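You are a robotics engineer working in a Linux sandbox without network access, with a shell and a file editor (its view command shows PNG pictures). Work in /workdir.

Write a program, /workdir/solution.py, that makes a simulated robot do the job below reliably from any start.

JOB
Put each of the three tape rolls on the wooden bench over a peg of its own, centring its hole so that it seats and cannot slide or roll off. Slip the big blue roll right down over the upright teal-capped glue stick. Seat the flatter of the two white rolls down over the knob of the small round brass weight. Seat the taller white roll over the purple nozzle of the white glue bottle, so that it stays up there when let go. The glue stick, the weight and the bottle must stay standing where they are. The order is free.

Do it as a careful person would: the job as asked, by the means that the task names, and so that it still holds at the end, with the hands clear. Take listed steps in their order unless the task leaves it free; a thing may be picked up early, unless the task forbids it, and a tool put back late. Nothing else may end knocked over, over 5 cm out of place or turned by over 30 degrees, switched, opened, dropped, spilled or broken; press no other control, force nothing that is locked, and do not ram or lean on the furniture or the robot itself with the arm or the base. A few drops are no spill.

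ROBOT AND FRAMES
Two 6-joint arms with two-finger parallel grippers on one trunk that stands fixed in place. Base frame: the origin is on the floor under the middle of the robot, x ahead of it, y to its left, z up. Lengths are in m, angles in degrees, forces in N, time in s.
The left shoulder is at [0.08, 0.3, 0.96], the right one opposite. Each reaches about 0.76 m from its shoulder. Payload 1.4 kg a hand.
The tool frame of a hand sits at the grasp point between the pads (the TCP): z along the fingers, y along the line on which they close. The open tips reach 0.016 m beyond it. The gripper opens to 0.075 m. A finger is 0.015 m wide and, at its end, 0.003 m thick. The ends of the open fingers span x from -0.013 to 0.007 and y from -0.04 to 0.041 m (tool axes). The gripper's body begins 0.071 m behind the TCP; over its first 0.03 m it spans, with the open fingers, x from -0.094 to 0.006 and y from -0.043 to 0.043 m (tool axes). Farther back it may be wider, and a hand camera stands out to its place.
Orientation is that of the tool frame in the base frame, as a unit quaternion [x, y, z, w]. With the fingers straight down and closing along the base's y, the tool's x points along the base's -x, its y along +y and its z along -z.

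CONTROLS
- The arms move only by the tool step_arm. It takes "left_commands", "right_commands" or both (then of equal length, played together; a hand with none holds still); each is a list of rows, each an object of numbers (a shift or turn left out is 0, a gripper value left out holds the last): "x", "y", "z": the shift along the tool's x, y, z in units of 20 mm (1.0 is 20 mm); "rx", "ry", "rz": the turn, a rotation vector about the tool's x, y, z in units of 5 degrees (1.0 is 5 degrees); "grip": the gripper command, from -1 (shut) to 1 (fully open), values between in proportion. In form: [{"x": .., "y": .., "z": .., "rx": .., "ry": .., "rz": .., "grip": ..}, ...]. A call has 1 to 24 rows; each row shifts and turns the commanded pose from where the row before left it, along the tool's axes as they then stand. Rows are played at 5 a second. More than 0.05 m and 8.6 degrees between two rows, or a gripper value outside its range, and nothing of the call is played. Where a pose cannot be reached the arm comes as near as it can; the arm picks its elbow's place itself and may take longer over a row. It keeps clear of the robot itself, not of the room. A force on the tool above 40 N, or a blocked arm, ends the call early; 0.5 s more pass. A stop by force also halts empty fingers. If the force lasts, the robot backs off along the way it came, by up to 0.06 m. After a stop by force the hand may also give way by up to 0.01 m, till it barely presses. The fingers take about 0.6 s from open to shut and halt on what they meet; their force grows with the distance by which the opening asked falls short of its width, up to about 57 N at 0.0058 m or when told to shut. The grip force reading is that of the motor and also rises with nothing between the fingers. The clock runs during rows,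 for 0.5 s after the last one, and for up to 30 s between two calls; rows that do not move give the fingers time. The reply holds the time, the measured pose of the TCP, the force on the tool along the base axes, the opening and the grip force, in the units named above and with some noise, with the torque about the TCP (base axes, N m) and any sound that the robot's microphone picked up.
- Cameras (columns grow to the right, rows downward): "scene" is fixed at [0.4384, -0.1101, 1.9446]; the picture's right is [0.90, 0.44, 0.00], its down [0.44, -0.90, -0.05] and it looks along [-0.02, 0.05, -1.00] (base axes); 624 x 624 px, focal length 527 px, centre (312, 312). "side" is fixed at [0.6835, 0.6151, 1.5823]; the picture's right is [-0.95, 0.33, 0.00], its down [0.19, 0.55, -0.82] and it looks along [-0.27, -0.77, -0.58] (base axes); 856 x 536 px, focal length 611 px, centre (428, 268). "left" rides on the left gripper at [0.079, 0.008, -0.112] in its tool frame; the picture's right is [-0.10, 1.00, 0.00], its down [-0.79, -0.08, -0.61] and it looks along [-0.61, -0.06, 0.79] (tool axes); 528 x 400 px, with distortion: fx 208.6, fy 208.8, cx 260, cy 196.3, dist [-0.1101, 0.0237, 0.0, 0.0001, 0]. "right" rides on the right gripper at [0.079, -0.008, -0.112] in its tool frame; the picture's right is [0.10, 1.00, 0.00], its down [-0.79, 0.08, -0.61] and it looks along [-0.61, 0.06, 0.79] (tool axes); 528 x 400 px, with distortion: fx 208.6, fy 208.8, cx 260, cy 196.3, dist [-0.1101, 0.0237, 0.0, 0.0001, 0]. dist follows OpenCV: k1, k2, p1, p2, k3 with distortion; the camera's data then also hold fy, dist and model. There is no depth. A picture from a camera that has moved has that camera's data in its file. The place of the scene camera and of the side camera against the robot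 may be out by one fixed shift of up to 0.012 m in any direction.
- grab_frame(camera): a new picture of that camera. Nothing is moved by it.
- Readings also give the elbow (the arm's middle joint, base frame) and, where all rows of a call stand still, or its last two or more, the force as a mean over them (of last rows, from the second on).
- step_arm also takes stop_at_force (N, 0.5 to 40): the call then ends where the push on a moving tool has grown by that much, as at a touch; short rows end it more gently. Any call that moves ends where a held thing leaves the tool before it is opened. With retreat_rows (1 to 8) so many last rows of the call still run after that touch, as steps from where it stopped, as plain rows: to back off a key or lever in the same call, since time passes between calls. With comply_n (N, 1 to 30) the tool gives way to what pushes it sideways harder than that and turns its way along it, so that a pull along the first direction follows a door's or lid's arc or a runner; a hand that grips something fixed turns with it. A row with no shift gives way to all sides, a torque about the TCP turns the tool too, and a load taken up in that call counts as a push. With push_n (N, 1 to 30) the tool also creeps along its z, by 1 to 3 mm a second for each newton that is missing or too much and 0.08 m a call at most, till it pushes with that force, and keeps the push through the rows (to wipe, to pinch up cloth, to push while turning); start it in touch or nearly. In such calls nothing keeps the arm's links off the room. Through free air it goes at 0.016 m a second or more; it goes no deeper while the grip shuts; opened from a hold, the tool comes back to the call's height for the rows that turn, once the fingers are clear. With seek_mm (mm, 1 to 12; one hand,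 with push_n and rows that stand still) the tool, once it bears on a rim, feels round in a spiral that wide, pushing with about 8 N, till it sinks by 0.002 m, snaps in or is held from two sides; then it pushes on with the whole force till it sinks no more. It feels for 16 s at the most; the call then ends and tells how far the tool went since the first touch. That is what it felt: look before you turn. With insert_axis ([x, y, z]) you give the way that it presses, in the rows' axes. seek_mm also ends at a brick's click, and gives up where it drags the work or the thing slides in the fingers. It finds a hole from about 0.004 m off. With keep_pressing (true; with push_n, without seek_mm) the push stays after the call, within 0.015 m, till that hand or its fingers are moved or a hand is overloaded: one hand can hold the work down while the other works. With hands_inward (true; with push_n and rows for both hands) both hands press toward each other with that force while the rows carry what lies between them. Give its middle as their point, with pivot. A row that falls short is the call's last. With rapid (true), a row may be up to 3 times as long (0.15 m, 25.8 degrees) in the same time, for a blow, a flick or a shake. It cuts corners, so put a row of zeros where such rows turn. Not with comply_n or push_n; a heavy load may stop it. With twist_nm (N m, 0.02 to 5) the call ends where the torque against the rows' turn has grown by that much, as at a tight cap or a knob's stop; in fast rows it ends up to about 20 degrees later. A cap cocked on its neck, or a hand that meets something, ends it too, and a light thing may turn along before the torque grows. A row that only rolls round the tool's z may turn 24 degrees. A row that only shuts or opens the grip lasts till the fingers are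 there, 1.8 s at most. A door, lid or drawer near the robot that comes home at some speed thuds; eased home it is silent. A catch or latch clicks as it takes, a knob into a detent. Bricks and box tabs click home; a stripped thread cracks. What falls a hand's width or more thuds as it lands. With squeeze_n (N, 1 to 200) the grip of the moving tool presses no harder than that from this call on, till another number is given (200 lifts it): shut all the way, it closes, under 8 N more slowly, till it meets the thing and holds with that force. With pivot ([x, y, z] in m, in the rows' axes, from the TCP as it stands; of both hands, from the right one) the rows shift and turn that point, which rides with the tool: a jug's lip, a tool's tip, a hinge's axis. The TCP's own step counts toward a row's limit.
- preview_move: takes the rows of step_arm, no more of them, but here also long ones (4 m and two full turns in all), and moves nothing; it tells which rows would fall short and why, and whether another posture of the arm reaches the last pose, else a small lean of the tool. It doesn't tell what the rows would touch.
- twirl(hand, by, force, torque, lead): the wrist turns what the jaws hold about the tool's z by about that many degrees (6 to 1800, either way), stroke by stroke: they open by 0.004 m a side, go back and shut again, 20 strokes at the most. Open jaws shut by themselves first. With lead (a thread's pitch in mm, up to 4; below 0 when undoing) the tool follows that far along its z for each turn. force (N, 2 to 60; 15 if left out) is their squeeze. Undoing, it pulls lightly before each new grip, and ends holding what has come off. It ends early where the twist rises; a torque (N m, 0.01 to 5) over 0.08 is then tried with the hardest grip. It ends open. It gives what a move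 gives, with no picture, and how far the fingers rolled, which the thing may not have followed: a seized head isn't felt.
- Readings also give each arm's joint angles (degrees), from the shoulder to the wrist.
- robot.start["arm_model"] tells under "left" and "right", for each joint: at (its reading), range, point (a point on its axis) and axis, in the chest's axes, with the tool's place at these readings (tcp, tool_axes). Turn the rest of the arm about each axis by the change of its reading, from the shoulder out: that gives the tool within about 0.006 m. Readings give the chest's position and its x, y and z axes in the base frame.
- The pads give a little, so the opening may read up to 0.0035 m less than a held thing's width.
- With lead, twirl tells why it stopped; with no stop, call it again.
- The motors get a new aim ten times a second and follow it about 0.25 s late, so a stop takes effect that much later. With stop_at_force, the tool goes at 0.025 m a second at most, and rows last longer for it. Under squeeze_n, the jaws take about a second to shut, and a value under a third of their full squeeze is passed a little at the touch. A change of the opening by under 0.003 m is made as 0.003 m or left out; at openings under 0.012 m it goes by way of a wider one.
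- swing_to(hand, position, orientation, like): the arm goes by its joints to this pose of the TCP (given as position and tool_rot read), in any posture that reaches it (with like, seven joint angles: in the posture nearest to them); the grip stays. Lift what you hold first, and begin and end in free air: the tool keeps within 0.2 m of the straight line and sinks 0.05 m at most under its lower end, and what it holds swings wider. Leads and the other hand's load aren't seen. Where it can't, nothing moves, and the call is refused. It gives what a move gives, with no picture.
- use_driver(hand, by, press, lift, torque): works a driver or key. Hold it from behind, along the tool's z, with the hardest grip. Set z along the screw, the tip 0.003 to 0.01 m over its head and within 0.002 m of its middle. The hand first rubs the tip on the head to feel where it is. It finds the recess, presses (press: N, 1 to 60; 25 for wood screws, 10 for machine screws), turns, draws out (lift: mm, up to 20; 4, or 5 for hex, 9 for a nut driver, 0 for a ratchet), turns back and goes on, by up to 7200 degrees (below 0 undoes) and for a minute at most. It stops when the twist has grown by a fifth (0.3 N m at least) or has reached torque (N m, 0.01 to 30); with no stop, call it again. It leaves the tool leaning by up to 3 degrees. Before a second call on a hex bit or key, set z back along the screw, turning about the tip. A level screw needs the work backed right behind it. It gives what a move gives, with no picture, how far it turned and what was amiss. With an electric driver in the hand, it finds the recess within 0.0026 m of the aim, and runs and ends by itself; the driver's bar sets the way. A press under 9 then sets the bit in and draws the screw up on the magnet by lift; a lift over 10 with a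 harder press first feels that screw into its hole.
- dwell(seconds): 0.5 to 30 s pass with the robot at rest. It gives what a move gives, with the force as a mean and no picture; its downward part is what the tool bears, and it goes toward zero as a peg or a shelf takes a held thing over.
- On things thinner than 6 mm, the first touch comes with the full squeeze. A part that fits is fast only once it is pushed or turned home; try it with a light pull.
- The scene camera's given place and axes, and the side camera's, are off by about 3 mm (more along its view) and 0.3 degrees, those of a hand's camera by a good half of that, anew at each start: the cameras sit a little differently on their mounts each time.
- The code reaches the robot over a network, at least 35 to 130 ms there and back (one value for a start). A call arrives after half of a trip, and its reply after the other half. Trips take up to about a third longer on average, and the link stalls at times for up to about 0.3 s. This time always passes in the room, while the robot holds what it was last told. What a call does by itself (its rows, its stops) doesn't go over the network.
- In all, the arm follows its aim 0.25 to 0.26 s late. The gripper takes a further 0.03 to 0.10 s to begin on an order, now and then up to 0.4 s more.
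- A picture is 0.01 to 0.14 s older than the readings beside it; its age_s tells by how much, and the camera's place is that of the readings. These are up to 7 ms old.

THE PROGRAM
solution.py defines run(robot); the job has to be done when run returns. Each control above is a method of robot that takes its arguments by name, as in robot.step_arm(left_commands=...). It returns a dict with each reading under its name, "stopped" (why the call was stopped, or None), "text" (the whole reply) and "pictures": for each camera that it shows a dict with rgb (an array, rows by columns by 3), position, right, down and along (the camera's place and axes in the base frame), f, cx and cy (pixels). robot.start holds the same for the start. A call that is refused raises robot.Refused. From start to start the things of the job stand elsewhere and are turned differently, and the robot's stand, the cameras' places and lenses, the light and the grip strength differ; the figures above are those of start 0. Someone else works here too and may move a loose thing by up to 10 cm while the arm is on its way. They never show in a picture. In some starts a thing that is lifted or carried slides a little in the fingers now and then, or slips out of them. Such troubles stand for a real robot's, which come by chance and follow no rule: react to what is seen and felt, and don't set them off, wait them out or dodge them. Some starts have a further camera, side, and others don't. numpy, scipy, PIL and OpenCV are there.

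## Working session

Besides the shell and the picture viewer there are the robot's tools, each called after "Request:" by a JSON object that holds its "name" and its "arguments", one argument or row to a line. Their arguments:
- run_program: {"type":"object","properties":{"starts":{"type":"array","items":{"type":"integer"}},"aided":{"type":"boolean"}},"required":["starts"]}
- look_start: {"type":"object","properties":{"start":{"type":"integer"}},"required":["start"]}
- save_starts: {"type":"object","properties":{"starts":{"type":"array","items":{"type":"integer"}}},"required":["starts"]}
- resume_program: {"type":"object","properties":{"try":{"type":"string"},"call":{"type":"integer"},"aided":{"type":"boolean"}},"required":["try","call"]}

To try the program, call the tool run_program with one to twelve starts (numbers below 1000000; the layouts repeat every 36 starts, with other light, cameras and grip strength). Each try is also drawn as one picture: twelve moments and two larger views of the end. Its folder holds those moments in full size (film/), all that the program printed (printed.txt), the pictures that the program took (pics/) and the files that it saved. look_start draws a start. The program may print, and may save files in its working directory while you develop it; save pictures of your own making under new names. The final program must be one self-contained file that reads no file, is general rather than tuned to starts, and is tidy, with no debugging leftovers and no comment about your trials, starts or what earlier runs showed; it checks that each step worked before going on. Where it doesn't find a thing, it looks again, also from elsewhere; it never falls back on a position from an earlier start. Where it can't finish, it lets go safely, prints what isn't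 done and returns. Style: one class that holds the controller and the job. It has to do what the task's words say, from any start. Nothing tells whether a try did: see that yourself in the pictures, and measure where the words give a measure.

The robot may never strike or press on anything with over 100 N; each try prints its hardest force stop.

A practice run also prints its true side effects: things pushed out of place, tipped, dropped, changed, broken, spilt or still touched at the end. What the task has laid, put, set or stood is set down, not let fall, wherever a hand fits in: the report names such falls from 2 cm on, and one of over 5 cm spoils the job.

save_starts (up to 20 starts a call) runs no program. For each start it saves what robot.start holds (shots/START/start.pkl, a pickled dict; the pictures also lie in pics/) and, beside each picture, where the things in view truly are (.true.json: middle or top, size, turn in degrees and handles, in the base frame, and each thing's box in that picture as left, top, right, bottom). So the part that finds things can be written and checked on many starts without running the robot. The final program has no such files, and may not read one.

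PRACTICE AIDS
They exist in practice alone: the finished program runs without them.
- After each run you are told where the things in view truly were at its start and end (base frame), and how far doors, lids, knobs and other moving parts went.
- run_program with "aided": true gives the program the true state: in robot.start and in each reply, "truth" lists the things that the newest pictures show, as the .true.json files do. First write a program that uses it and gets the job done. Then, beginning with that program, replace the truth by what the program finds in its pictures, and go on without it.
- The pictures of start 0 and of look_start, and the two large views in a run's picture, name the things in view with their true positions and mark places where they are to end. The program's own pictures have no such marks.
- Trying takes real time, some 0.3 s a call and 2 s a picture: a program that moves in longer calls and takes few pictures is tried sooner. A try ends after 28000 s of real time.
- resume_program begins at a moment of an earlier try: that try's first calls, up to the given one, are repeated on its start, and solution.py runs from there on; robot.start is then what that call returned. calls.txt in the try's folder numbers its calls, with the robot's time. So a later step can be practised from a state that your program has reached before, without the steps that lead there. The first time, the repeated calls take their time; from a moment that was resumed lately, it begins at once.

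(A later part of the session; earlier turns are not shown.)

```bash
cd /workdir && ls && wc -l src/*.py && cat src/d_job.py
```

```text
build.py
cache
dev
mont.py
pics
reach.py
runs
shots
solution.py
src
src_v1
src_v2
src_v3
src_v4
src_v5
src_v6
src_v7
start0
tab.py
v
  235 src/a_head.py
  357 src/b_vision.py
  159 src/c_arm.py
  853 src/d_job.py
 1604 total
# ---------------------------------------------------------------- the job

class Job:
    """Sees, plans and moves. A step that doesn't work out raises RuntimeError."""

    def __init__(self, robot):
        self.robot = robot
        pictures = robot.start["pictures"]
        views = {c: make_view(pictures[c]) for c in ("scene", "side", *ARMS) if c in pictures}
        self.mounts = {camera: pose(view.eye, view.axes) for camera, view in views.items()}
        self.room = room_axes(views["scene"])
        self.wood = {}
        self.press = pose(10 * LEFT)
        self.hands = {}
        for arm in ARMS:
            tool = self.read_pose(robot.start, arm)
            self.mounts[arm] = np.linalg.inv(tool) @ self.mounts[arm]
            self.hands[arm] = Record(command=tool, joints=solve_joints(arm, tool),
                                     opening=robot.start[f"{arm}_gripper_width"],
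                                     bias=np.zeros(6), slack=JOINT_SLACK.copy(), way=np.zeros(6))
        unknowns = {(camera, kind): doubt for camera in views for kind, doubt
                    in (ARM_ERRORS if camera in ARMS else CAMERA_ERRORS).items()}
        unknowns.update({name: np.ones(3) for name in THINGS})
        ends = np.cumsum([len(doubt) for doubt in unknowns.values()])
        self.index = {key: slice(end - len(unknowns[key]), end) for key, end in zip(unknowns, ends)}
        self.state = np.zeros(ends[-1])
        self.covariance = np.diag(np.concatenate(list(unknowns.values())) ** 2)
        self.axes = {}
        self.whites_told_apart = 0.0
        self.handled = set()
        self.unsettled = set()
        self.seated = set()
        self.load = None

    # ------------------------------------------------------------ estimates

    @staticmethod
    def read_pose(reply, arm):
        rotation = Rotation.from_quat(reply[f"{arm}_tool_rot"]).as_matrix()
        return pose(reply[f"{arm}_position"], rotation)

    def arm_errors(self, arm, joints, state):
        """By how much the joint angles and the arm's place truly differ from the readings."""
        base, drift, offset, wobble, sag = (state[..., self.index[arm, kind]] for kind
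                                            in ("base", "drift", "joints", "wobble", "sag"))
        return offset + wobble + sag * overhangs(arm, joints), base + drift

    def frames(self, arm, state):
        joints = self.hands[arm].joints
        angles, shift = self.arm_errors(arm, joints, state)
        return pose(shift) @ link_frames(arm, joints + angles)

    def tool(self, arm):
        return self.frames(arm, self.state)[-1]

    def postures(self, arm, tools):
        """The joint readings at which the tool truly has these poses, and the links' frames."""
        shift = self.arm_errors(arm, np.zeros(6), self.state)[1]
        joints = solve_joints(arm, pose(-shift) @ tools)
        readings = joints - self.arm_errors(arm, joints, self.state)[0]
        return readings, pose(shift) @ link_frames(arm, joints)

    def camera_pose(self, camera, state):
        shift, twist = (state[..., self.index[camera, kind]] for kind in ("shift", "turn"))
        mount = self.mounts[camera] @ pose(shift, turn(twist))
        return self.frames(camera, state)[-1] @ mount if camera in ARMS else mount

    def thing(self, name):
        return placed(name, self.state[self.index[name]], self.axes[name])

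    def things(self, but=None):
        return [self.thing(name) for name in THINGS if name in self.axes and name != but]

    def seat_of(self, name):
        return self.thing(PEG_OF[name]).foot + HANDLING[name].seat * UP

    def carried(self):
        frame = self.tool(self.load.arm) @ np.linalg.inv(self.load.grasp)
        return placed(self.load.name, frame[:3, 3], frame[:3, 2])

    def hold(self, roll):
        """Notes how the carried roll lies in the hand. Only one held by its wall can droop."""
        tool = self.tool(self.load.arm)
        ahead = unit(np.cross(tool[:3, 1], roll.axis))
        up = np.cross(ahead, tool[:3, 1]) if roll.name in WHITES else roll.axis
        frame = pose(roll.foot, np.stack([ahead, np.cross(up, ahead), up], 1))
        self.load.grasp = np.linalg.inv(frame) @ tool

    def take(self, arm, name):
        """Notes that the fingers have closed on this roll."""
        roll = self.thing(name)
        load = self.load = Record(arm=arm, name=name, home=roll.foot)
        self.hold(roll)
        load.grasp[1, 3] = np.sign(load.grasp[1, 3]) * PINCHES[name][0, 1]
        self.unsettled.discard(name)
        del self.axes[name]

    def loosen(self, key, keep, doubt):
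        """Lets the filter forget part of what it knows of one unknown."""
        part = self.index[key]
        self.state[part] *= keep
        self.covariance[part] *= keep
        self.covariance[:, part] *= keep
        self.covariance[part, part] += np.diag(np.square(doubt))

    def relocate(self, thing, doubt):
        self.loosen(thing.name, 0, doubt)
        self.state[self.index[thing.name]] = thing.foot
        self.axes[thing.name] = thing.axis

    def note_pose(self, arm, reading):
        hand = self.hands[arm]
        joints = solve_joints(arm, reading)
        keep = np.exp(-np.sqrt(norm(joints - hand.joints) / (20 * DEG)))
        hand.joints = joints
        for kind in ("wobble", "drift"):
            self.loosen((arm, kind), keep, np.sqrt(1 - keep ** 2) * np.array(ARM_ERRORS[kind]))

    def expect(self, measure):
        """The expected value of a function of the state, its slope and its covariance."""
        value = measure(self.state)
        slope = (measure(self.state + 1e-6 * np.eye(len(self.state))) - value).T / 1e-6
        return value, slope, slope @ self.covariance @ slope.T

    def fuse(self, view, measure, seen, noise):
        """Takes a measurement from a view into the filter, unless it is far from the expected."""
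        prior = self.state
        for _ in range(2):
            value, slope, spread = self.expect(measure)
            surprise = seen - value + slope @ (self.state - prior)
            inverse = np.linalg.inv(spread + noise)
            if surprise @ inverse @ surprise > 25:
                self.state = prior
                return False
            gain = self.covariance @ slope.T @ inverse
            self.state = prior + gain @ surprise
        self.covariance = self.covariance - gain @ (spread + noise) @ gain.T
        self.aim(view)
        return True

    def aim(self, view):
        frame = self.camera_pose(view.camera, self.state)
        view.eye, view.axes = frame[:3, 3], frame[:3, :3]

    def sighting(self, camera, name):
        """Where a thing lies in a camera's axes, as a function of the state."""
        def measure(state):
            frame = np.linalg.inv(self.camera_pose(camera, state))
            return transform(frame, state[..., None, self.index[name]])[..., 0, :]
        return measure

    def register(self, view, thing):
        """Takes a fitted thing into the filter. A good fit may show that it has been nudged."""
        measurement = (self.sighting(view.camera, thing.name),
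                       *in_camera(view, thing.foot, thing.covariance))
        taken = self.fuse(view, *measurement)
        if not taken and thing.support > 0.74:
            self.loosen(thing.name, 1, [4 * MM, 4 * MM, 4 * MM * (thing.name in self.unsettled)])
            taken = self.fuse(view, *measurement)
        if taken and view.camera in ARMS:
            self.axes[thing.name] = thing.axis
        return taken

    # ------------------------------------------------------------ looking

    def take_view(self, camera):
        view = make_view(self.robot.grab_frame(camera=camera)["pictures"][camera])
        view.camera = camera
        if camera in ARMS:
            reading = link_frames(camera, self.hands[camera].joints)[-1]
            self.mounts[camera] = np.linalg.inv(reading) @ pose(view.eye, view.axes)
        self.aim(view)
        for arm, hand in self.hands.items():
            if arm == camera:
                parts = hand_parts(hand.opening + 3 * MM, self.mounts[arm])[:-2]
                cover(view, [(transform(self.tool(arm), p), radius) for p, radius in parts], 0)
            else:
                frames = self.frames(arm, self.state)
                cover(view, arm_parts(frames, hand.opening, self.mounts[arm]), 6 * MM)
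        if view.eye[2] < BENCH:
            front = grid([-PRESS_TO_BENCH_EDGE], np.linspace(-0.5, 0.7, 60), [-0.1, 0])
            cover(view, [(transform(self.press, front), 0)], 2 * MM)
        if camera in ARMS:
            self.level(view)
        wood = wood_colour(view, self.screens(None))
        self.wood[camera] = self.wood.get(camera) if wood is None else wood
        analyse(view, self.wood[camera])
        if camera in ARMS and not self.load:
            self.gauge_fingers(view)
        return view

    def level(self, view):
        """Corrects a hand camera's direction by the straight edges of the room."""
        axes = view.axes

        def measure(state):
            return turn_of(self.camera_pose(view.camera, state)[..., :3, :3] @ axes.T)

        result = square_to_room(view, self.room, np.sqrt(np.trace(self.expect(measure)[2])))
        if result:
            self.fuse(view, measure, *result)

    def gauge_fingers(self, view):
        """Corrects a hand camera's place on its mount by where it sees the empty fingers."""
        arm = view.camera

        def measure(state):
            tool = np.linalg.inv(self.camera_pose(arm, state)) @ self.frames(arm, state)[-1]
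            return tool[..., :3, 3]

        result = find_fingers(view, self.tool(arm), self.hands[arm].opening)
        if result:
            self.fuse(view, measure, *in_camera(view, *result))

    def screens(self, name):
        """The things that may hide this one."""
        return self.things(but=name) + ([self.carried()] if self.load else [])

    def fit_at(self, view, name, model):
        """Fits a model where the named thing is expected."""
        spread = view.axes @ self.expect(self.sighting(view.camera, name))[2] @ view.axes.T
        guess = placed(model, self.thing(name).foot, self.axes[name])
        return fit(view, guess, spread + np.diag([1.5 * MM, 1.5 * MM, 0.3 * MM]) ** 2,
                   self.screens(name), 3 * DEG if name in self.unsettled else 1e-4)

    def tell_whites_apart(self, view):
        """Tries both shapes on each white roll, and swaps the names if the other fits better."""
        astir = self.unsettled | self.seated | ({self.load.name} if self.load else set())
        if self.whites_told_apart > SURE or WHITES & astir:
            return
        for name in (name for name in TWIN if name in self.axes):
            fits = [self.fit_at(view, name, model) for model in (name, TWIN[name])]
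            if all(fits) and any(f.found for f in fits):
                ray = view.eye - fits[0].foot
                difference = 0.012 * norm(ray[:2]) * view.focal[0] / norm(ray) ** 2
                lead = fits[0].support - fits[1].support
                self.whites_told_apart += lead * min(difference / 8, 1)
        if self.whites_told_apart < 0:
            self.whites_told_apart *= -1
            self.index, self.axes = ({TWIN.get(key, key): value for key, value in table.items()}
                                     for table in (self.index, self.axes))

    def seek(self, view, name):
        """Looks for a thing all over the bench, and moves its estimate there if it shows."""
        shape, others = SHAPES[name], self.screens(name)
        alike = [t for t in others if t.shape.colour == shape.colour]
        pegs = [t for t in others if t.name not in PEG_OF]
        spread = np.diag([4 * MM, 4 * MM, MM]) ** 2

        def vacant(thing):
            u, v, _ = transform(np.linalg.inv(self.press), thing.foot[None])[0]
            top = thing.foot + 0.9 * shape.height * thing.axis
            rays = [unit(t.foot + t.shape.height * t.axis - view.eye) for t in alike]
            return ((u < -PRESS[1, 0] or abs(v) > PRESS[0, 1] + 0.1 * (name == "weight"))
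                    and all(norm(np.cross(ray, top - view.eye)) > 0.02 for ray in rays))

        def merit(f):
            if not (f and f.found and f.match > (0.3 if f.support > 0.85 else 0.5)
                    and f.share > 0.45 and vacant(f)):
                return 0
            wall = f.foot + circle(0.7 * shape.radius, shape.height / 2, 24) @ tilt_to(f.axis).T
            clash = any(thing_distance(peg, wall).min() < -8 * MM for peg in pegs)
            return 0 if clash else f.support + 0.3 * (f.match - 1) - 0.1 * tilt_of(f.axis)

        def best(fits):
            return max(fits, key=merit, default=None)

        seats = [placed(name, peg.foot + HANDLING[name].seat * UP)
                 for peg in pegs if peg.name == PEG_OF.get(name)]
        guesses = [guess for guess in search(view, name) if vacant(guess)]
        models = TWIN if name in WHITES and self.whites_told_apart < SURE else [name]
        level = best(fit(view, placed(model, guess.foot), spread, others)
                     for model, guess in product(models, seats + guesses))
        if name in self.handled and merit(level) < 0.75:
            trials = [placed(name, seat.foot + 0.018 * UP, axis)
                      for seat in seats for axis in (UP, *cone(9 * DEG, 8))]
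            trials += [trial for guess in guesses[:2] for trial in poses_askew(view, guess)]
            askew = best(fits_askew(view, trials, others))
            if merit(askew) > merit(level) + 0.15:
                self.relocate(askew, [0.05, 0.05, 8 * MM])
                self.unsettled.add(name)
                return self.register(view, askew)
        if merit(level):
            floor = min([BENCH] + [s.foot[2] for s in seats], key=lambda z: abs(z - level.foot[2]))
            self.relocate(placed(name, [*level.foot[:2], floor]), [0.05, 0.05, 0.3 * MM])
            self.unsettled.discard(name)
            level.name = name
            return self.register(view, level)
        return False

    def watch_load(self, view):
        """Checks whether the roll has slid in the fingers. False if it isn't seen there.

        A white roll is too small to tell its distance, and is taken to slide only along its axis.
        """
        expected, tool = self.carried(), self.tool(self.load.arm)
        pad, tip = transform(tool, np.array([PAD, LOWER_TIP]))
        axes = tool[:3, :3] @ self.load.grasp[:3, :3].T
        doubt = np.array([0.02, 0.25, 2] if expected.name in WHITES else [2, 0.5, 2]) * MM
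        sliding = axes * doubt ** 2 @ axes.T

        def change(f):
            return max(norm(f.foot - expected.foot) / (2 * MM),
                       norm(f.axis - expected.axis) / (4 * DEG))
< truncated lines 331-584 >
...tures(arm, tools)[0]).min(0)
        reachable = margins.min(-1) > 2 * DEG
        costs = np.full(reachable.shape, np.inf)
        if reachable.any():
            gaps = self.gaps(arm, tools[:, reachable], opening, things)[1].min(0)
            strain = np.exp(-margins[reachable] / (9 * DEG)) @ [6, 6, 18, 6, 6, 6]
            costs[reachable] = crowding(gaps) + strain
        costs += (swings[:, None] / (45 * DEG)) ** 2
        return costs.min(0), headings[costs.argmin(0)]

    def rate_seat(self, arm, name, grasps, things):
        """As rate, for the place on the peg; the headings come with a shift from the seat.

        To gain room or reach, a wide roll may sit off centre, and a roll that is round its peg
        may be let go a little over its seat.
        """
        handling = HANDLING[name]
        seat, steps = self.seat_of(name), np.array([0, 6, 12, 17, 20, 25, 30]) * MM
        shifts = np.concatenate([circle(r, z, 8 if r else 1) for r, z in product(steps, steps)
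                                 if r < 0.7 * handling.play and z < handling.top - 3 * MM])
        rims = (seat + shifts * [1, 1, 0])[:, None] + rim_points(name)
        extra = crowding(clearances([(rims, 0)], things, self.press)[..., 1:])
        extra += (norm(shifts) / (8 * MM)) ** 2 + 2 * shifts[:, 2] / MM
        costs, places, rated = np.full(len(grasps), np.inf), np.zeros_like(grasps), 0
        for i in np.argsort(extra):
            if extra[i] > costs.min() or rated == 9:
                break
            heights = np.linspace(shifts[i, 2], handling.top, 3)
            stations = descent(name, np.r_[heights, handling.hover, heights[0]], heights[0])
            stations[-1, 0, 3] += handling.play / 5  # some reach has to be left to spare
            cost, headings = self.rate(arm, pose(seat + shifts[i] * [1, 1, 0]), stations, grasps,
                                       handling.release, things)
            better = cost + extra[i] < costs
            costs[better] = cost[better] + extra[i]
            places[better] = pose(shifts[i]) @ headings[better]
            rated += cost.min() < COST_LIMIT
        return costs, places

    def plan(self, name, before):
        """The best arm and grasp for a roll, once the rolls named in before are on their pegs."""
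        things = [placed(t.name, self.seat_of(t.name)) if t.name in before else t
                  for t in self.things(but=name)]
        roll = self.thing(name)
        tilt = tilt_to(roll.axis if tilt_of(roll.axis) > 3 * DEG else UP)

        def best_pitch(arm, pinch, pitches):
            grasps = grasps_of(name, pitches, pinch)
            picks, headings = self.rate(arm, pose(roll.foot, tilt), straight_down(), grasps,
                                        HANDLING[name].approach, things)
            seats = self.rate_seat(arm, name, grasps, things)[0] + (pitches / (45 * DEG)) ** 2
            costs = picks + (seats + ((pitches - pitches[:, None]) / (4 * DEG)) ** 2).min(1)
            i = costs.argmin()
            return Record(name=name, roll=roll, arm=arm, pinch=pinch, pitch=pitches[i],
                          hold=pose(rotation=tilt) @ headings[i] @ grasps[i],
                          cost=costs[i] + shortfall(pinch))

        def shortfall(pinch):
            return 2 * max(-pinch[0], 0) / MM

        plans = []
        for pinch, arm in product(PINCHES[name], ARMS):
            if all(shortfall(pinch) < plan.cost for plan in plans):
                plans.append(best_pitch(arm, pinch, np.arange(12, 80, 3) * DEG))
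        if all(plan.cost > COST_LIMIT / 5 for plan in plans):
            plans += [best_pitch(plan.arm, plan.pinch, plan.pitch + np.arange(-3, 4) * DEG)
                      for plan in plans if plan.cost < 3 * COST_LIMIT]
        return min(plans, key=lambda plan: plan.cost)

    def choose(self, names):
        """The plan for the roll to do next, in the order that leaves the most room for all."""
        plan = lru_cache(maxsize=None)(self.plan)
        orders = [[plan(name, frozenset(order[:i])) for i, name in enumerate(order)]
                  for order in permutations(names)]
        orders = [plans for plans in orders if plans and plans[0].cost < COST_LIMIT]
        totals = [round(sum(min(p.cost, COST_LIMIT) for p in plans), 1) for plans in orders]
        return orders[np.argmin(totals)][0] if orders else None

    def plan_seat(self):
        """Decides where on its peg the carried roll is to be let go, and how it leans there."""
        load = self.load
        leans = (np.arange(-3, 7) if ENTRY_LEAN[load.name] else np.arange(-15, 22, 3)) * DEG
        slants = slanted(load.name, HANDLING[load.name].ledge, leans)
        costs, places = self.rate_seat(load.arm, load.name, slants @ load.grasp, self.things())
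        costs += (leans / (4 * DEG)) ** 2
        if costs.min() > COST_LIMIT:
            raise RuntimeError(f"the {PEG_OF[load.name]} can't be reached with this grasp")
        load.place, load.slant = places[costs.argmin()], slants[costs.argmin()]
        load.lowest, load.place[2, 3] = load.place[2, 3], 0
        load.planned_grasp = load.grasp

    # ------------------------------------------------------------ handling the rolls

    def pick(self, plan):
        arm, name, handling = plan.arm, plan.name, HANDLING[plan.name]

        def over_roll(height):
            return pose(self.thing(name).foot + height * UP) @ plan.hold

        self.handled.add(name)
        self.set_fingers(arm, handling.approach)
        self.travel(arm, over_roll(0.075))
        for height in (0.035, 0.01, 0):
            sight = self.look(arm, [name])
            if self.look_round({name} - sight.seen - sight.hidden):
                raise RuntimeError(f"the {name} is not to be seen")
            roll, planned = self.thing(name), plan.roll
            if (norm(roll.foot - planned.foot) > 0.015 or norm(roll.axis - planned.axis) > 6 * DEG
                    or name in self.seated):
                raise RuntimeError(f"the {name} doesn't lie as it did")
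            self.settle(arm, over_roll(height), np.array([2, 2, 1.2]) * MM + height / 2)
        self.set_fingers(arm, 0)
        if abs(self.hands[arm].opening - handling.width) > 6 * MM:
            self.set_fingers(arm, handling.approach)
            raise RuntimeError(f"the fingers missed the {name}")
        self.take(arm, name)
        self.lift(arm, 0.035)
        self.look(arm)

    def over_seat(self, height, ahead=0.0):
        """The carried roll's planned pose at a height over its seat."""
        load = self.load
        return (pose(self.seat_of(load.name)) @ load.place @ pose(ahead * AHEAD)
                @ descent(load.name, height, load.lowest) @ load.slant)

    def height(self):
        return self.carried().foot[2] - self.over_seat(0)[2, 3]

    def bring(self, frame, free=True):
        """Moves the carried roll straight to a pose."""
        self.move(self.load.arm, frame @ self.load.grasp, free)

    def carry(self, height, ahead):
        """Takes the roll over its peg, with a look at both just before. False if one is amiss."""
        load, peg = self.load, self.thing(PEG_OF[self.load.name])
        self.plan_seat()
        path = self.route(load.arm, self.over_seat(height, ahead) @ load.grasp)
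        apart = norm((path @ np.linalg.inv(load.grasp))[:, :2, 3] - peg.foot[:2])
        stop = np.cumprod(apart > SHAPES[load.name].radius + 0.04).sum()
        if stop:
            self.follow(load.arm, path[:stop])
        seen = self.look(load.arm).seen
        if load.name not in seen or self.look_round({peg.name} - seen):
            return False
        self.plan_seat()
        self.travel(load.arm, self.over_seat(height, ahead) @ load.grasp)
        return True

    def centre(self, ahead):
        """Brings the roll's hole just over the peg, by sight. False if that doesn't work out."""
        load, handling = self.load, HANDLING[self.load.name]
        tolerance = np.array([1.6, 1, 2.5]) * MM + handling.play / 20
        for count in range(8):
            if not {load.name, PEG_OF[load.name]} <= self.look(load.arm).seen:
                return False
            if norm(turn_of(load.grasp[:3, :3].T @ load.planned_grasp[:3, :3])) > 5 * DEG:
                return False
            target = self.over_seat(handling.top + 7 * MM + handling.play / 5, ahead)
            miss = (target[:3, 3] - self.carried().foot) @ load.place[:3, :3]
            if (np.abs(miss) < tolerance * max(count / 3, 1)).all():
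                return True
            if miss[2] < -12 * MM:
                self.bring(pose(6 * MM * UP) @ target)
            self.settle(load.arm, target @ load.grasp, tolerance)
        return False

    def thread(self, ahead):
        """Presses the roll lightly down over the top of the peg. False if it stays on top."""
        load, top = self.load, HANDLING[self.load.name].top
        heights = np.maximum(top - np.array([-3, 0, 3, 6, 8, 9, 10, 10]) * MM, load.lowest)
        shares = (1, 1, 1, 1, 0.7, 0.4, 0.1, -0.15)
        leaning = np.maximum(heights, top - 6 * MM)
        path = [self.over_seat(height, ahead * share) for height, share in zip(leaning, shares)]
        self.follow(load.arm, pose(np.outer(heights - leaning, UP)) @ path @ load.grasp, free=False)
        return self.height() < top - 2 * MM

    def lower(self):
        """Slides the threaded roll down its peg, easing it where it catches.

        False if it comes off again.
        """
        load, close_fit = self.load, bool(ENTRY_LEAN[self.load.name])
        if close_fit:
            load.place[:2, 3] += (self.carried().foot - self.over_seat(self.height())[:3, 3])[:2]
        easings = cycle(np.array([(-1.5, 0, 0), (0.5, 1.2, 0), (0, -2.4, 0), (1, 1.2, 0)]) * MM)
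        before, free = np.inf, not close_fit
        for _ in range(12):
            left = self.height() - load.lowest
            if left < 2 * MM + load.lowest / 5 or before < (6 if close_fit else 11) * MM:
                break
            if before - left < 2.5 * MM:
                load.place, free = load.place @ pose(next(easings)), False
                self.bring(self.over_seat(self.height() + 1.5 * MM), free)
            before, rest = left, max(left - 0.04, 0.4 * left - 3 * MM, -MM)
            self.bring(self.over_seat(load.lowest + rest, -MM * close_fit), free and rest > 3 * MM)
        if close_fit:
            self.clear_press()
        return self.height() < HANDLING[load.name].top - 2 * MM

    def clear_press(self):
        """Draws the lowered roll away from the press, if its edge may have come down on that."""
        load = self.load
        gap = press_distance(self.press, self.seat_of(load.name) + rim_points(load.name)).min()
        for back in (3 * MM, 6 * MM):
            if self.height() < 8 * MM and gap < (0.02 if self.height() > 2 * MM else 0.007):
                self.bring(pose(-back * self.press[:3, 0]) @ self.over_seat(0, -MM), free=False)

    def let_go(self, floor, rise=0.0):
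        """Opens the fingers over what the roll is to rest on, draws the hand up and looks."""
        arm, roll = self.load.arm, self.carried()
        self.load = None
        doubt = [2 * MM, 2 * MM, 1.5 * MM + abs(roll.foot[2] - floor) / 2]
        self.relocate(placed(roll.name, [*roll.foot[:2], floor]), doubt)
        self.unsettled.add(roll.name)
        self.set_fingers(arm, HANDLING[roll.name].release)
        self.lift(arm, 0.06)
        self.look(arm, [roll.name])
        if rise > 0.06:
            self.lift(arm, rise - 0.045)

    def seat(self):
        arm, name, peg = self.load.arm, self.load.name, PEG_OF[self.load.name]
        rise = HANDLING[name].hover
        for ahead in np.array([-5.5, -7, -5.5, -9, -4, -7]) * MM * bool(ENTRY_LEAN[name]):
            if self.look_round([peg]):
                raise RuntimeError(f"the {peg} is not to be seen")
            if (self.carry(rise, ahead) and self.centre(ahead) and self.thread(ahead)
                    and self.lower()):
                self.let_go(BENCH + HANDLING[name].seat, rise)
                return
            self.lift(arm, max(rise - self.height(), 0))
            self.loosen(peg, 1, [MM, MM, 0])
        raise RuntimeError(f"the {name} doesn't go over the {peg}")

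    def put_back(self):
        """Sets the carried roll down on a free spot near to where it was taken from."""
        load, leans, steps = self.load, np.arange(-30, 31, 3) * DEG, np.arange(-5, 6) * 0.02
        self.look("scene")
        self.look(load.arm)
        spots = grid(load.home[0] + steps, load.home[1] + steps, [BENCH])
        rims = spots[:, None] + rim_points(load.name)
        gaps = clearances([(rims, 0.01)], self.things(), self.press)
        costs = crowding(gaps[..., 1:]) + 100 * (before_bench(self.press, spots) > -0.05)
        spot = pose(spots[np.argmin(costs + norm(spots - load.home) / 0.02)])
        slants = slanted(load.name, SHAPES[load.name].radius, leans)
        costs, headings = self.rate(load.arm, spot, straight_down(), slants @ load.grasp,
                                    HANDLING[load.name].release, self.things())
        spot = spot @ (headings @ slants)[np.argmin(costs + (leans / (4 * DEG)) ** 2)]
        self.travel(load.arm, pose(0.04 * UP) @ spot @ load.grasp)
        for height in (0.01, 0.001):
            self.look(load.arm)
            self.bring(pose(height * UP) @ spot)
        self.let_go(BENCH)

    def back_out(self, arm):
        """After a setback, gets the hand clear and empty."""
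        for _ in range(3):
            self.attempt(self.lift, arm, 0.04)
            if not self.load or self.attempt(self.put_back):
                return
        if self.load:
            self.attempt(self.let_go, BENCH)

    def attempt(self, step, *arguments):
        """Runs a step and tells whether it worked."""
        try:
            step(*arguments)
        except (RuntimeError, self.robot.Refused) as trouble:
            print(f"Setback: {trouble}.")
            return False
        return True

    def work(self):
        self.look("scene")
        for arm in ARMS:
            self.attempt(self.lift, arm, 0.12)
            self.attempt(self.park, arm)
        for arm in ARMS:
            self.look(arm)
        tries = dict.fromkeys(PEG_OF, 0)
        while True:
            lost = self.survey()
            plan = self.choose([roll for roll, peg in PEG_OF.items() if tries[roll] < 5
                                and roll not in self.seated and not {roll, peg} & lost])
            if plan is None:
                break
            tries[plan.name] += 1
            if not (self.attempt(self.pick, plan) and self.attempt(self.seat)):
                self.back_out(plan.arm)
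            self.attempt(self.park, plan.arm)
        for roll, peg in PEG_OF.items():
            if roll not in self.seated:
                print(f"Not done: the {roll} is not on the {peg}.")


def run(robot):
    Job(robot).work()
```

```bash
cd /workdir && diff src_v7/d_job.py src/d_job.py; cat dev/lg.sh; ls -d runs/* 2>/dev/null | tail -5; ls | head -50
```

```text
734c734
<         """Slides the threaded roll down its peg. False if it comes off again.
---
>         """Slides the threaded roll down its peg, easing it where it catches.
736,737c736
<         Where it catches, it is eased to and fro. Next to the press its edge may come down on the
<         press's base, just short of its seat; then it is drawn back.
---
>         False if it comes off again.
743,745d741
<         rim = self.seat_of(load.name) + rim_points(load.name)
<         cramped = close_fit and press_distance(self.press, rim).min() < 0.02
<         near, last_steps = (6 if close_fit else 11) * MM, 4 if cramped else 1
749c745
<             if left < 2 * MM + load.lowest / 5 or not last_steps:
---
>             if left < 2 * MM + load.lowest / 5 or before < (6 if close_fit else 11) * MM:
751d746
<             last_steps -= left < near
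753,754c748
<                 easing = -3 * MM * AHEAD if cramped and left < near else next(easings)
<                 load.place, free = load.place @ pose(easing), False
---
>                 load.place, free = load.place @ pose(next(easings)), False
757a752,753
>         if close_fit:
>             self.clear_press()
758a755,762
> 
>     def clear_press(self):
>         """Draws the lowered roll away from the press, if its edge may have come down on that."""
>         load = self.load
>         gap = press_distance(self.press, self.seat_of(load.name) + rim_points(load.name)).min()
>         for back in (3 * MM, 6 * MM):
>             if self.height() < 8 * MM and gap < (0.02 if self.height() > 2 * MM else 0.007):
>                 self.bring(pose(-back * self.press[:3, 0]) @ self.over_seat(0, -MM), free=False)
#!/usr/bin/env python3
# condensed log: lg.sh run from to [f = full]
import sys,re
run=sys.argv[1]; a,b=(int(x) for x in (sys.argv[2:4] or (0,9999))); n=0; full='f' in sys.argv; keep=(); out=''
P={'blue':'glue','flat':'weig','tall':'bott'}
for l in open(f'/workdir/runs/{run}/log.txt'):
    m=re.match(r'#(\d+)',l)
    if m: n=int(m.group(1))
    if l.startswith('PLAN'): keep=(l[5:9],P[l[5:9]]); l=l.split('[')[0]
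    if not a<=n<=b: continue
    if ' look ' in l and not full and keep:
        w=l.split(); l=' '.join([w[0],w[2]]+[x for x in w[3:] if x.lstrip('!')[:4] in keep]+([w[-1]] if re.search(r'\d\d',w[-1]) and 'chi' in l else []))
    l=re.sub(r' +',' ',l.rstrip()).replace('[ ','[').replace(' ]',']').replace('/1.0/1.0','').replace('/1.0','/1').replace('right','R').replace('left','L').replace(' move','').replace('inhand','in').replace('pitch ','p').replace('side ','s').replace('tilt ','t')
    l=re.sub(r'(?<!\d)0\.(?=\d)','.',l)
    out+=(l if l.startswith(' in') else '\n'+l)
print(out)
runs/035_start267
runs/035_start271
runs/035_start303
runs/035_start307
runs/035_start339
build.py
cache
dev
mont.py
pics
reach.py
runs
shots
solution.py
src
src_v1
src_v2
src_v3
src_v4
src_v5
src_v6
src_v7
start0
tab.py
v
```

```bash
cd /workdir && sed -n 325,590p src/d_job.py
```

```text
            trials = [slid(*slide) for slide in product(range(-30, 31, 10), (0, 7, 14), droops)]
            for keep in (5, 3, 1):
                trials = ranked(trials, 1)[:keep]
                fits += trials
        roll = max(fits, key=merit, default=None)
        if not roll or merit(roll) < 0.5:
            return False
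        if change(roll) > 1:
            before = self.load.grasp
            self.hold(roll)
            if roll.name in WHITES:
                self.load.grasp[:2, 3] += transform(before - self.load.grasp, PAD[None])[0, :2]
        return True

    def look(self, camera, wanted=()):
        """Updates the estimates from a new picture. Tells which things are seen and which hidden.

        Things that aren't where they are expected are searched for; with a hand's camera, only
        the wanted ones are. From overhead it doesn't show whether a roll is right down on its peg.
        """
        view = self.take_view(camera)
        if camera == "scene":
            middle = find_press(view, self.room)
            self.press = self.press if middle is None else pose(middle, self.room)
        self.tell_whites_apart(view)
        seen, hidden = set(), {self.load.name} if self.load else set()
        for thing in sorted(self.things(), key=lambda t: norm(t.foot - view.eye)):
            result = self.fit_at(view, thing.name, thing.name)
            if result and result.found and self.register(view, result):
                seen.add(thing.name)
            elif not result or result.share < 0.6:
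                hidden.add(thing.name)
        hidden |= {PEG_OF[roll] for roll in WHITES & seen if self.on_peg(roll)}
        missing = [name for name in THINGS
                   if name not in seen | hidden and (name in wanted or camera not in ARMS)]
        if WHITES <= set(missing):
            self.whites_told_apart = 0.0
        seen |= {name for name in missing if self.seek(view, name)}
        if self.load and self.load.arm == camera and self.watch_load(view):
            seen.add(self.load.name)
        on_pegs = set(filter(self.on_peg, PEG_OF))
        if camera == "scene":
            seen -= on_pegs - self.seated
        self.seated = on_pegs & (self.seated | seen)
        return Record(seen=seen, hidden=hidden)

    def on_peg(self, name):
        if not {name, PEG_OF[name]} <= set(self.axes):
            return False
        off = self.thing(name).foot - self.seat_of(name)
        return norm(off[:2]) < HANDLING[name].play + 8 * MM and abs(off[2]) < 7 * MM

    def look_round(self, wanted):
        """Goes through the cameras until these things have been seen. Gives those that weren't."""
        wanted = set(wanted)
        for camera in self.mounts:
            if wanted:
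                seen = self.look(camera, () if self.load else wanted).seen
                wanted -= seen | {PEG_OF[roll] for roll in WHITES & seen & self.seated}
        return wanted

    def survey(self):
        """Makes sure of all things, if need be from over the bench. Gives those not found."""
        def unfinished(names):
            return set(names) - self.seated - {PEG_OF[roll] for roll in self.seated}

        lost = unfinished(self.look_round(THINGS))
        for arm in reversed(ARMS):
            for bearing, pitch in ((0, 45), (35, 45), (60, 45), (20, 70), (-20, 55)):
                lookout = self.lookout(arm, bearing * DEG, 0.33, 0.27, pitch * DEG)
                if lost and self.attempt(self.travel, arm, lookout):
                    lost = unfinished(lost - self.look(arm, lost).seen)
            self.attempt(self.park, arm)
        return lost

    # ------------------------------------------------------------ moving

    def send(self, arm, rows, command, **options):
        """Plays rows that end at this commanded pose, and takes in the readings."""
        hand = self.hands[arm]
        reply = self.robot.step_arm(**{f"{arm}_commands": rows}, **options)
        reading = self.read_pose(reply, arm)
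        self.note_pose(arm, reading)
        hand.command = reading if reply["stopped"] else command
        hand.opening = reply[f"{arm}_gripper_width"]
        load = self.load
        if load and load.arm == arm and hand.opening < HANDLING[load.name].width - 10 * MM:
            self.load = None
            raise RuntimeError(f"the {load.name} has left the fingers")
        if reply["stopped"]:
            raise RuntimeError(f"the {arm} arm was stopped: {reply['stopped']}")

    def set_fingers(self, arm, width):
        rows = [{"grip": float(2 * width / FULL_OPENING - 1)}, {"x": 0.0}]
        self.send(arm, rows, self.hands[arm].command, squeeze_n=SQUEEZE)

    def play(self, arm, goals):
        """Commands these poses one after another."""
        goals, rows, command = list(goals), [], self.hands[arm].command
        while goals:
            step = np.linalg.inv(command) @ goals[0]
            shift, twist = step[:3, 3], turn_of(step[:3, :3])
            parts = int(max(norm(shift) / 0.045, norm(twist) / (8 * DEG))) + 1
            shift, twist = (shift / parts).round(4), twist / parts
            command = command @ pose(shift, turn(twist))
            values = np.r_[shift / 0.02, twist / (5 * DEG)].tolist()
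            rows.append(dict(zip(("x", "y", "z", "rx", "ry", "rz"), values)))
            if parts == 1:
                goals.pop(0)
            if len(rows) == 24 or not goals:
                self.send(arm, rows, command)
                rows = []

    def follow(self, arm, tools, free=True):
        """Takes the tool through these poses. Each joint is led by the lag that friction causes.

        The lead is taken back at the end, so that the arm doesn't creep on. The lag is learnt
        from the moves that end in free air.
        """
        hand = self.hands[arm]
        before = previous = hand.joints
        aims, way = [solve_joints(arm, hand.command)], np.zeros(6)
        for joints in self.postures(arm, tools)[0]:
            moving = (np.abs(joints - previous) > LEAST_STEP) | (np.sign(joints - previous) == way)
            way = np.where(moving, np.sign(joints - previous), way)
            previous = np.where(moving, joints, previous)
            aims.append(np.where(moving, joints + hand.bias + way * hand.slack, aims[-1]))
        aims = np.array([*aims[1:], aims[-1], aims[-1], aims[-1] - way * hand.slack])
        self.play(arm, link_frames(arm, aims.clip(*JOINT_LIMITS.T))[-1])
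        lag = solve_joints(arm, hand.command) - hand.joints
        miss = 0.7 * free * np.abs(way) * (lag - hand.bias)
        turned_back = (way == -hand.way) & (norm(hand.joints - before) < 8 * DEG)
        hand.slack = np.clip(hand.slack + way * miss / 2 * turned_back, 0.1 * DEG, 2 * DEG)
        hand.bias = np.clip(hand.bias + np.where(turned_back, miss / 2, miss), -4 * DEG, 4 * DEG)
        hand.way = np.where(way * free != 0, way, hand.way)

    def move(self, arm, goal, free=True):
        """Goes straight to a pose, more slowly where the joints have far to turn for it."""
        swing = np.abs(self.postures(arm, goal)[0] - self.hands[arm].joints)[:4].max()
        self.follow(arm, straight_path(self.tool(arm), goal, 0.012, swing / (1.2 * DEG)), free)

    def settle(self, arm, goal, tolerance):
        """Moves to a pose, and again while it is missed by more than (ahead, aside, up)."""
        aside = unit(goal[:3, 1] * [1, 1, 0])
        for _ in range(4):
            self.move(arm, goal)
            miss = np.array([np.cross(aside, UP), aside, UP]) @ (goal - self.tool(arm))[:3, 3]
            if (np.abs(miss) < tolerance).all():
                break

    def lift(self, arm, height):
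        """Raises the hand by this much or as far as it goes, leaning it back to stay in reach."""
        tool, lean = self.tool(arm), swivel(LEFT, -LEAN_PER_HEIGHT * height)
        path = straight_path(tool, pose(height * UP) @ tool @ lean, 0.012)
        margins = joint_margins(self.postures(arm, path)[0]).min(-1)
        self.follow(arm, path[:max(np.cumprod(margins >= min(margins[0], 0)).sum(), 1)])

    def gaps(self, arm, tools, opening, things, load=None):
        """The joint readings for these poses, and the clearances of the arm and its load there."""
        readings, frames = self.postures(arm, tools)
        parts = arm_parts(frames, opening, self.mounts[arm])
        if load:
            parts.append((transform(tools @ np.linalg.inv(load.grasp), rim_points(load.name)), 0))
        return readings, clearances(parts, things, self.press)

    def route(self, arm, goal):
        """The shortest way that keeps clear of everything, by way of two stations.

        A roll is carried low and slowly, and if possible over bare bench, in case it drops.
        """
        load = self.load if self.load and self.load.arm == arm else None
        ends, scene = (self.tool(arm), goal), (self.hands[arm].opening, self.things(), load)
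        needed = np.minimum(self.gaps(arm, np.stack(ends), *scene)[1].min(0) - 2 * MM, 0.022)

        def length(a, b):
            return norm((a - b)[:3, 3])

        def cost(a, b):
            path = straight_path(a, b, 0.02)
            readings, gaps = self.gaps(arm, path, *scene)
            risk = self.hazard(path).mean() if load else 0
            return (length(a, b) * (1 + risk) + 40 * np.maximum(needed - gaps.min(0), 0).sum()
                    + 200 * max(1 * DEG - joint_margins(readings).min(), 0))

        def stations(end):
            back = unit((SHOULDER[arm] - end[:3, 3]) * [1, 1, 0])
            shifts = product((0, 0.02, 0.045, 0.085, 0.125, 0.165, 0.2), (0, 0.05, 0.12))
            spots = [pose(up * UP + inward * back) @ end for up, inward in shifts]
            return [(cost(end, spot), spot) for spot in spots]

        options = [(a + b, one, two) for (a, one), (b, two) in product(*map(stations, ends))]
        least, corners = np.inf, None
        for legs, one, two in sorted(options, key=lambda o: o[0] + length(*o[1:])):
            if legs + length(one, two) < least:
                total = legs + cost(one, two)
                if total < least:
                    least, corners = total, (ends[0], one, two, goal)
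        return np.concatenate([straight_path(a, b, 0.018 if load else 0.03)
                               for a, b in zip(corners, corners[1:])])

    def hazard(self, tools):
        """How badly the carried roll would land from these poses: on things or off the bench."""
        feet = (tools @ np.linalg.inv(self.load.grasp))[:, :3, 3]
        gaps = [norm((feet - t.foot)[:, :2]) - t.shape.columns[0, 0] - SHAPES[self.load.name].radius
                for t in self.things()]
        gaps.append(-before_bench(self.press, feet) - 0.03)
        return 2 * np.clip(1 - np.array(gaps) / 0.025, 0, 1).sum(0)

    def travel(self, arm, goal):
        self.follow(arm, self.route(arm, goal))

    @staticmethod
    def lookout(arm, bearing, reach, height, pitch):
        """A pose for looking, with the arm turned by bearing toward the other side."""
        heading = swivel(UP, bearing if arm == "right" else -bearing)
        return (pose([*SHOULDER[arm][:2], BENCH + height]) @ heading @ pose(reach * AHEAD)
                @ swivel(LEFT, np.pi - pitch))

    def park(self, arm):
        goal = self.lookout(arm, 0, 0.21, 0.2, 30 * DEG)
        if norm((goal - self.tool(arm))[:3, 3]) > 0.03:
            self.travel(arm, goal)

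    # ------------------------------------------------------------ planning

    def rate(self, arm, place, stations, grasps, opening, things):
        """Rates coming down to a roll's place by these stations, for each grasp.

        Gives the costs, and the headings at which they are least.
        """
        out, swings = place[:3, 3] - SHOULDER[arm], np.arange(-70, 71, 10) * DEG
        headings = swivel(UP, np.arctan2(out[1], out[0]) + swings)
        tools = (place @ headings)[:, None] @ stations[:, None, None] @ grasps
        margins = joint_margins(self.postures(arm, tools)[0]).min(0)
        reachable = margins.min(-1) > 2 * DEG
        costs = np.full(reachable.shape, np.inf)
        if reachable.any():
            gaps = self.gaps(arm, tools[:, reachable], opening, things)[1].min(0)
            strain = np.exp(-margins[reachable] / (9 * DEG)) @ [6, 6, 18, 6, 6, 6]
            costs[reachable] = crowding(gaps) + strain
        costs += (swings[:, None] / (45 * DEG)) ** 2
        return costs.min(0), headings[costs.argmin(0)]

    def rate_seat(self, arm, name, grasps, things):
        """As rate, for the place on the peg; the headings come with a shift from the seat.

        To gain room or reach, a wide roll may sit off centre, and a roll that is round its peg
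        may be let go a little over its seat.
        """
        handling = HANDLING[name]
        seat, steps = self.seat_of(name), np.array([0, 6, 12, 17, 20, 25, 30]) * MM
        shifts = np.concatenate([circle(r, z, 8 if r else 1) for r, z in product(steps, steps)
                                 if r < 0.7 * handling.play and z < handling.top - 3 * MM])
        rims = (seat + shifts * [1, 1, 0])[:, None] + rim_points(name)
        extra = crowding(clearances([(rims, 0)], things, self.press)[..., 1:])
        extra += (norm(shifts) / (8 * MM)) ** 2 + 2 * shifts[:, 2] / MM
        costs, places, rated = np.full(len(grasps), np.inf), np.zeros_like(grasps), 0
        for i in np.argsort(extra):
            if extra[i] > costs.min() or rated == 9:
                break
            heights = np.linspace(shifts[i, 2], handling.top, 3)
            stations = descent(name, np.r_[heights, handling.hover, heights[0]], heights[0])
            stations[-1, 0, 3] += handling.play / 5  # some reach has to be left to spare
            cost, headings = self.rate(arm, pose(seat + shifts[i] * [1, 1, 0]), stations, grasps,
                                       handling.release, things)
            better = cost + extra[i] < costs
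```

```bash
cd /workdir && python3 dev/lg.sh 035_start339 8 30; cat dev/tr2.py | head -30; python3 dev/tr2.py 035_339 14 28 mask 'glue s'; ls runs/035_start339
```

```text
#8 look scene flat:.86 tall:.99 bott:.88 blue:.85 glue:.93 weig:.80 chi 23,0,0,0,0,0
STEP park
STEP park
PLAN blue roll L cost 14.5 p48 heading -19 27.7s
STEP pick
#9 grip L {'grip': .1200000000000001} .0432
#10 L 18 [284.9 -80. -102.6] off [1.6 -.4 -.4]
#11 L blue:.88/1/.9 glue:.99/1/.7 1,1,1,1,10,3,0,0
#12 L 8 [-3.5 -1.2 -39.1] off [-1.3 -.2 -3.2]
#13 L blue:.92 glue:.89/.9/.6
#14 L 5 [1. -.9 -21.6] off [-1.4 .2 -1.5]
#15 L blue:.98/1/.9 glue:.98/1/.5
#16 L 2 [1.2 -.6 -8.7] off [.4 .4 .1]
#17 grip L {'grip': -1.0} .0188
#18 L 5 [0. 0. 35.] off [-4.8 -2. -6.7]
#19 L blue:.98/1/.8 in [13.9 45.5 14.2] p47.8 s.1 t3.1 rel [-162.3 71.5 27.7] err [-1.3 2.6 -.7] [-1.4 2.8 .6]
STEP seat
#20 scene glue:.91
#21 L 13 [49.2 -3.1 101.6] off [.4 1. -3.7]
#22 L glue:.92/1/.9 blue:.98/1/.8 in [13.9 45.5 14.2] p47.8 s.1 t18.9 rel [-97.8 40.3 126.7] err [-.7 3.2 -.4] [-.9 3.2 .5]
FAILED seat
STEP lift
#24 L 6 [0. 0. 40.] off [1.4 -.4 9.9]
STEP park
#26 L 24 [-348.8 254. -4.4] off [2.3 1.3 3.7]
#27 scene !glue:.32/.6/1 !blue:.20/.4/1
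#28 s!glue:.49/.5/.9 !blue:.47/.6/1
#29 L !glue:.26/.0/1 !blue:.31/.4/1
#30 R !glue:.35/.0/1 !blue:.44/.7/1
STEP travel
# tr2.py run lo hi names...: true poses of several things
import sys; sys.path+=['/workdir/dev']
from rp import *
r=Run(sys.argv[1].replace('_','_start')); lo,hi=map(int,sys.argv[2:4]); names=sys.argv[4:]
for n,(fn,k,c) in enumerate(r.calls):
    if lo<=n<=hi:
        out=[]
        for x in c.get('truth') or []:
            if any(x['name'].startswith(s) for s in names):
                out.append(f"{x['name'][:6]} {np.round(np.array(x['centre'])*1e3)} t{x.get('tilt')}")
        print(n,fn[:4],c.get('t'),' | '.join(out), [c.get(a+'_gripper_width') for a in ('left','right')])
14 step 42.3 maskin [501. 143. 892.] t0 | glue s [659.  72. 928.] t0 [0.0432, 0.0752]
15 grab None maskin [501. 143. 892.] t0 | glue s [659.  72. 928.] t0 [None, None]
16 step 44.4 maskin [501. 143. 892.] t0 | glue s [659.  72. 928.] t0 [0.0432, 0.0752]
17 step 46.6 maskin [501. 143. 893.] t0 | glue s [659.  72. 928.] t0 [0.0188, 0.0752]
18 step 48.8 maskin [496. 144. 921.] t3 | glue s [659.  72. 928.] t0 [0.0188, 0.0752]
19 grab None maskin [496. 144. 921.] t3 | glue s [659.  72. 928.] t0 [None, None]
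20 grab None maskin [496. 144. 921.] t3 | glue s [659.  72. 928.] t0 [None, None]
21 step 54.7 maskin [ 558.  115. 1019.] t21 | glue s [659.  72. 928.] t0 [0.018, 0.0752]
22 grab None maskin [ 558.  115. 1019.] t21 | glue s [659.  72. 928.] t0 [None, None]
23 step 58.9 maskin [614. 114. 936.] t90 | glue s [637. 125. 907.] t74 [0.006, 0.0752]
24 step 61.3 maskin [597. 136. 934.] t90 | glue s [634. 162. 902.] t78 [0.0, 0.0752]
25 step 67.1 maskin [597. 136. 934.] t90 | glue s [634. 162. 902.] t78 [0.0, 0.0752]
26 step 68.3 maskin [597. 136. 934.] t90 | glue s [634. 162. 902.] t78 [0.0, 0.0752]
27 grab None maskin [597. 136. 934.] t90 | glue s [634. 162. 902.] t78 [None, None]
28 grab None maskin [597. 136. 934.] t90 | glue s [634. 162. 902.] t78 [None, None]
calls.pkl
calls.txt
film
film.png
log.txt
pics
printed.txt
solution.py
```

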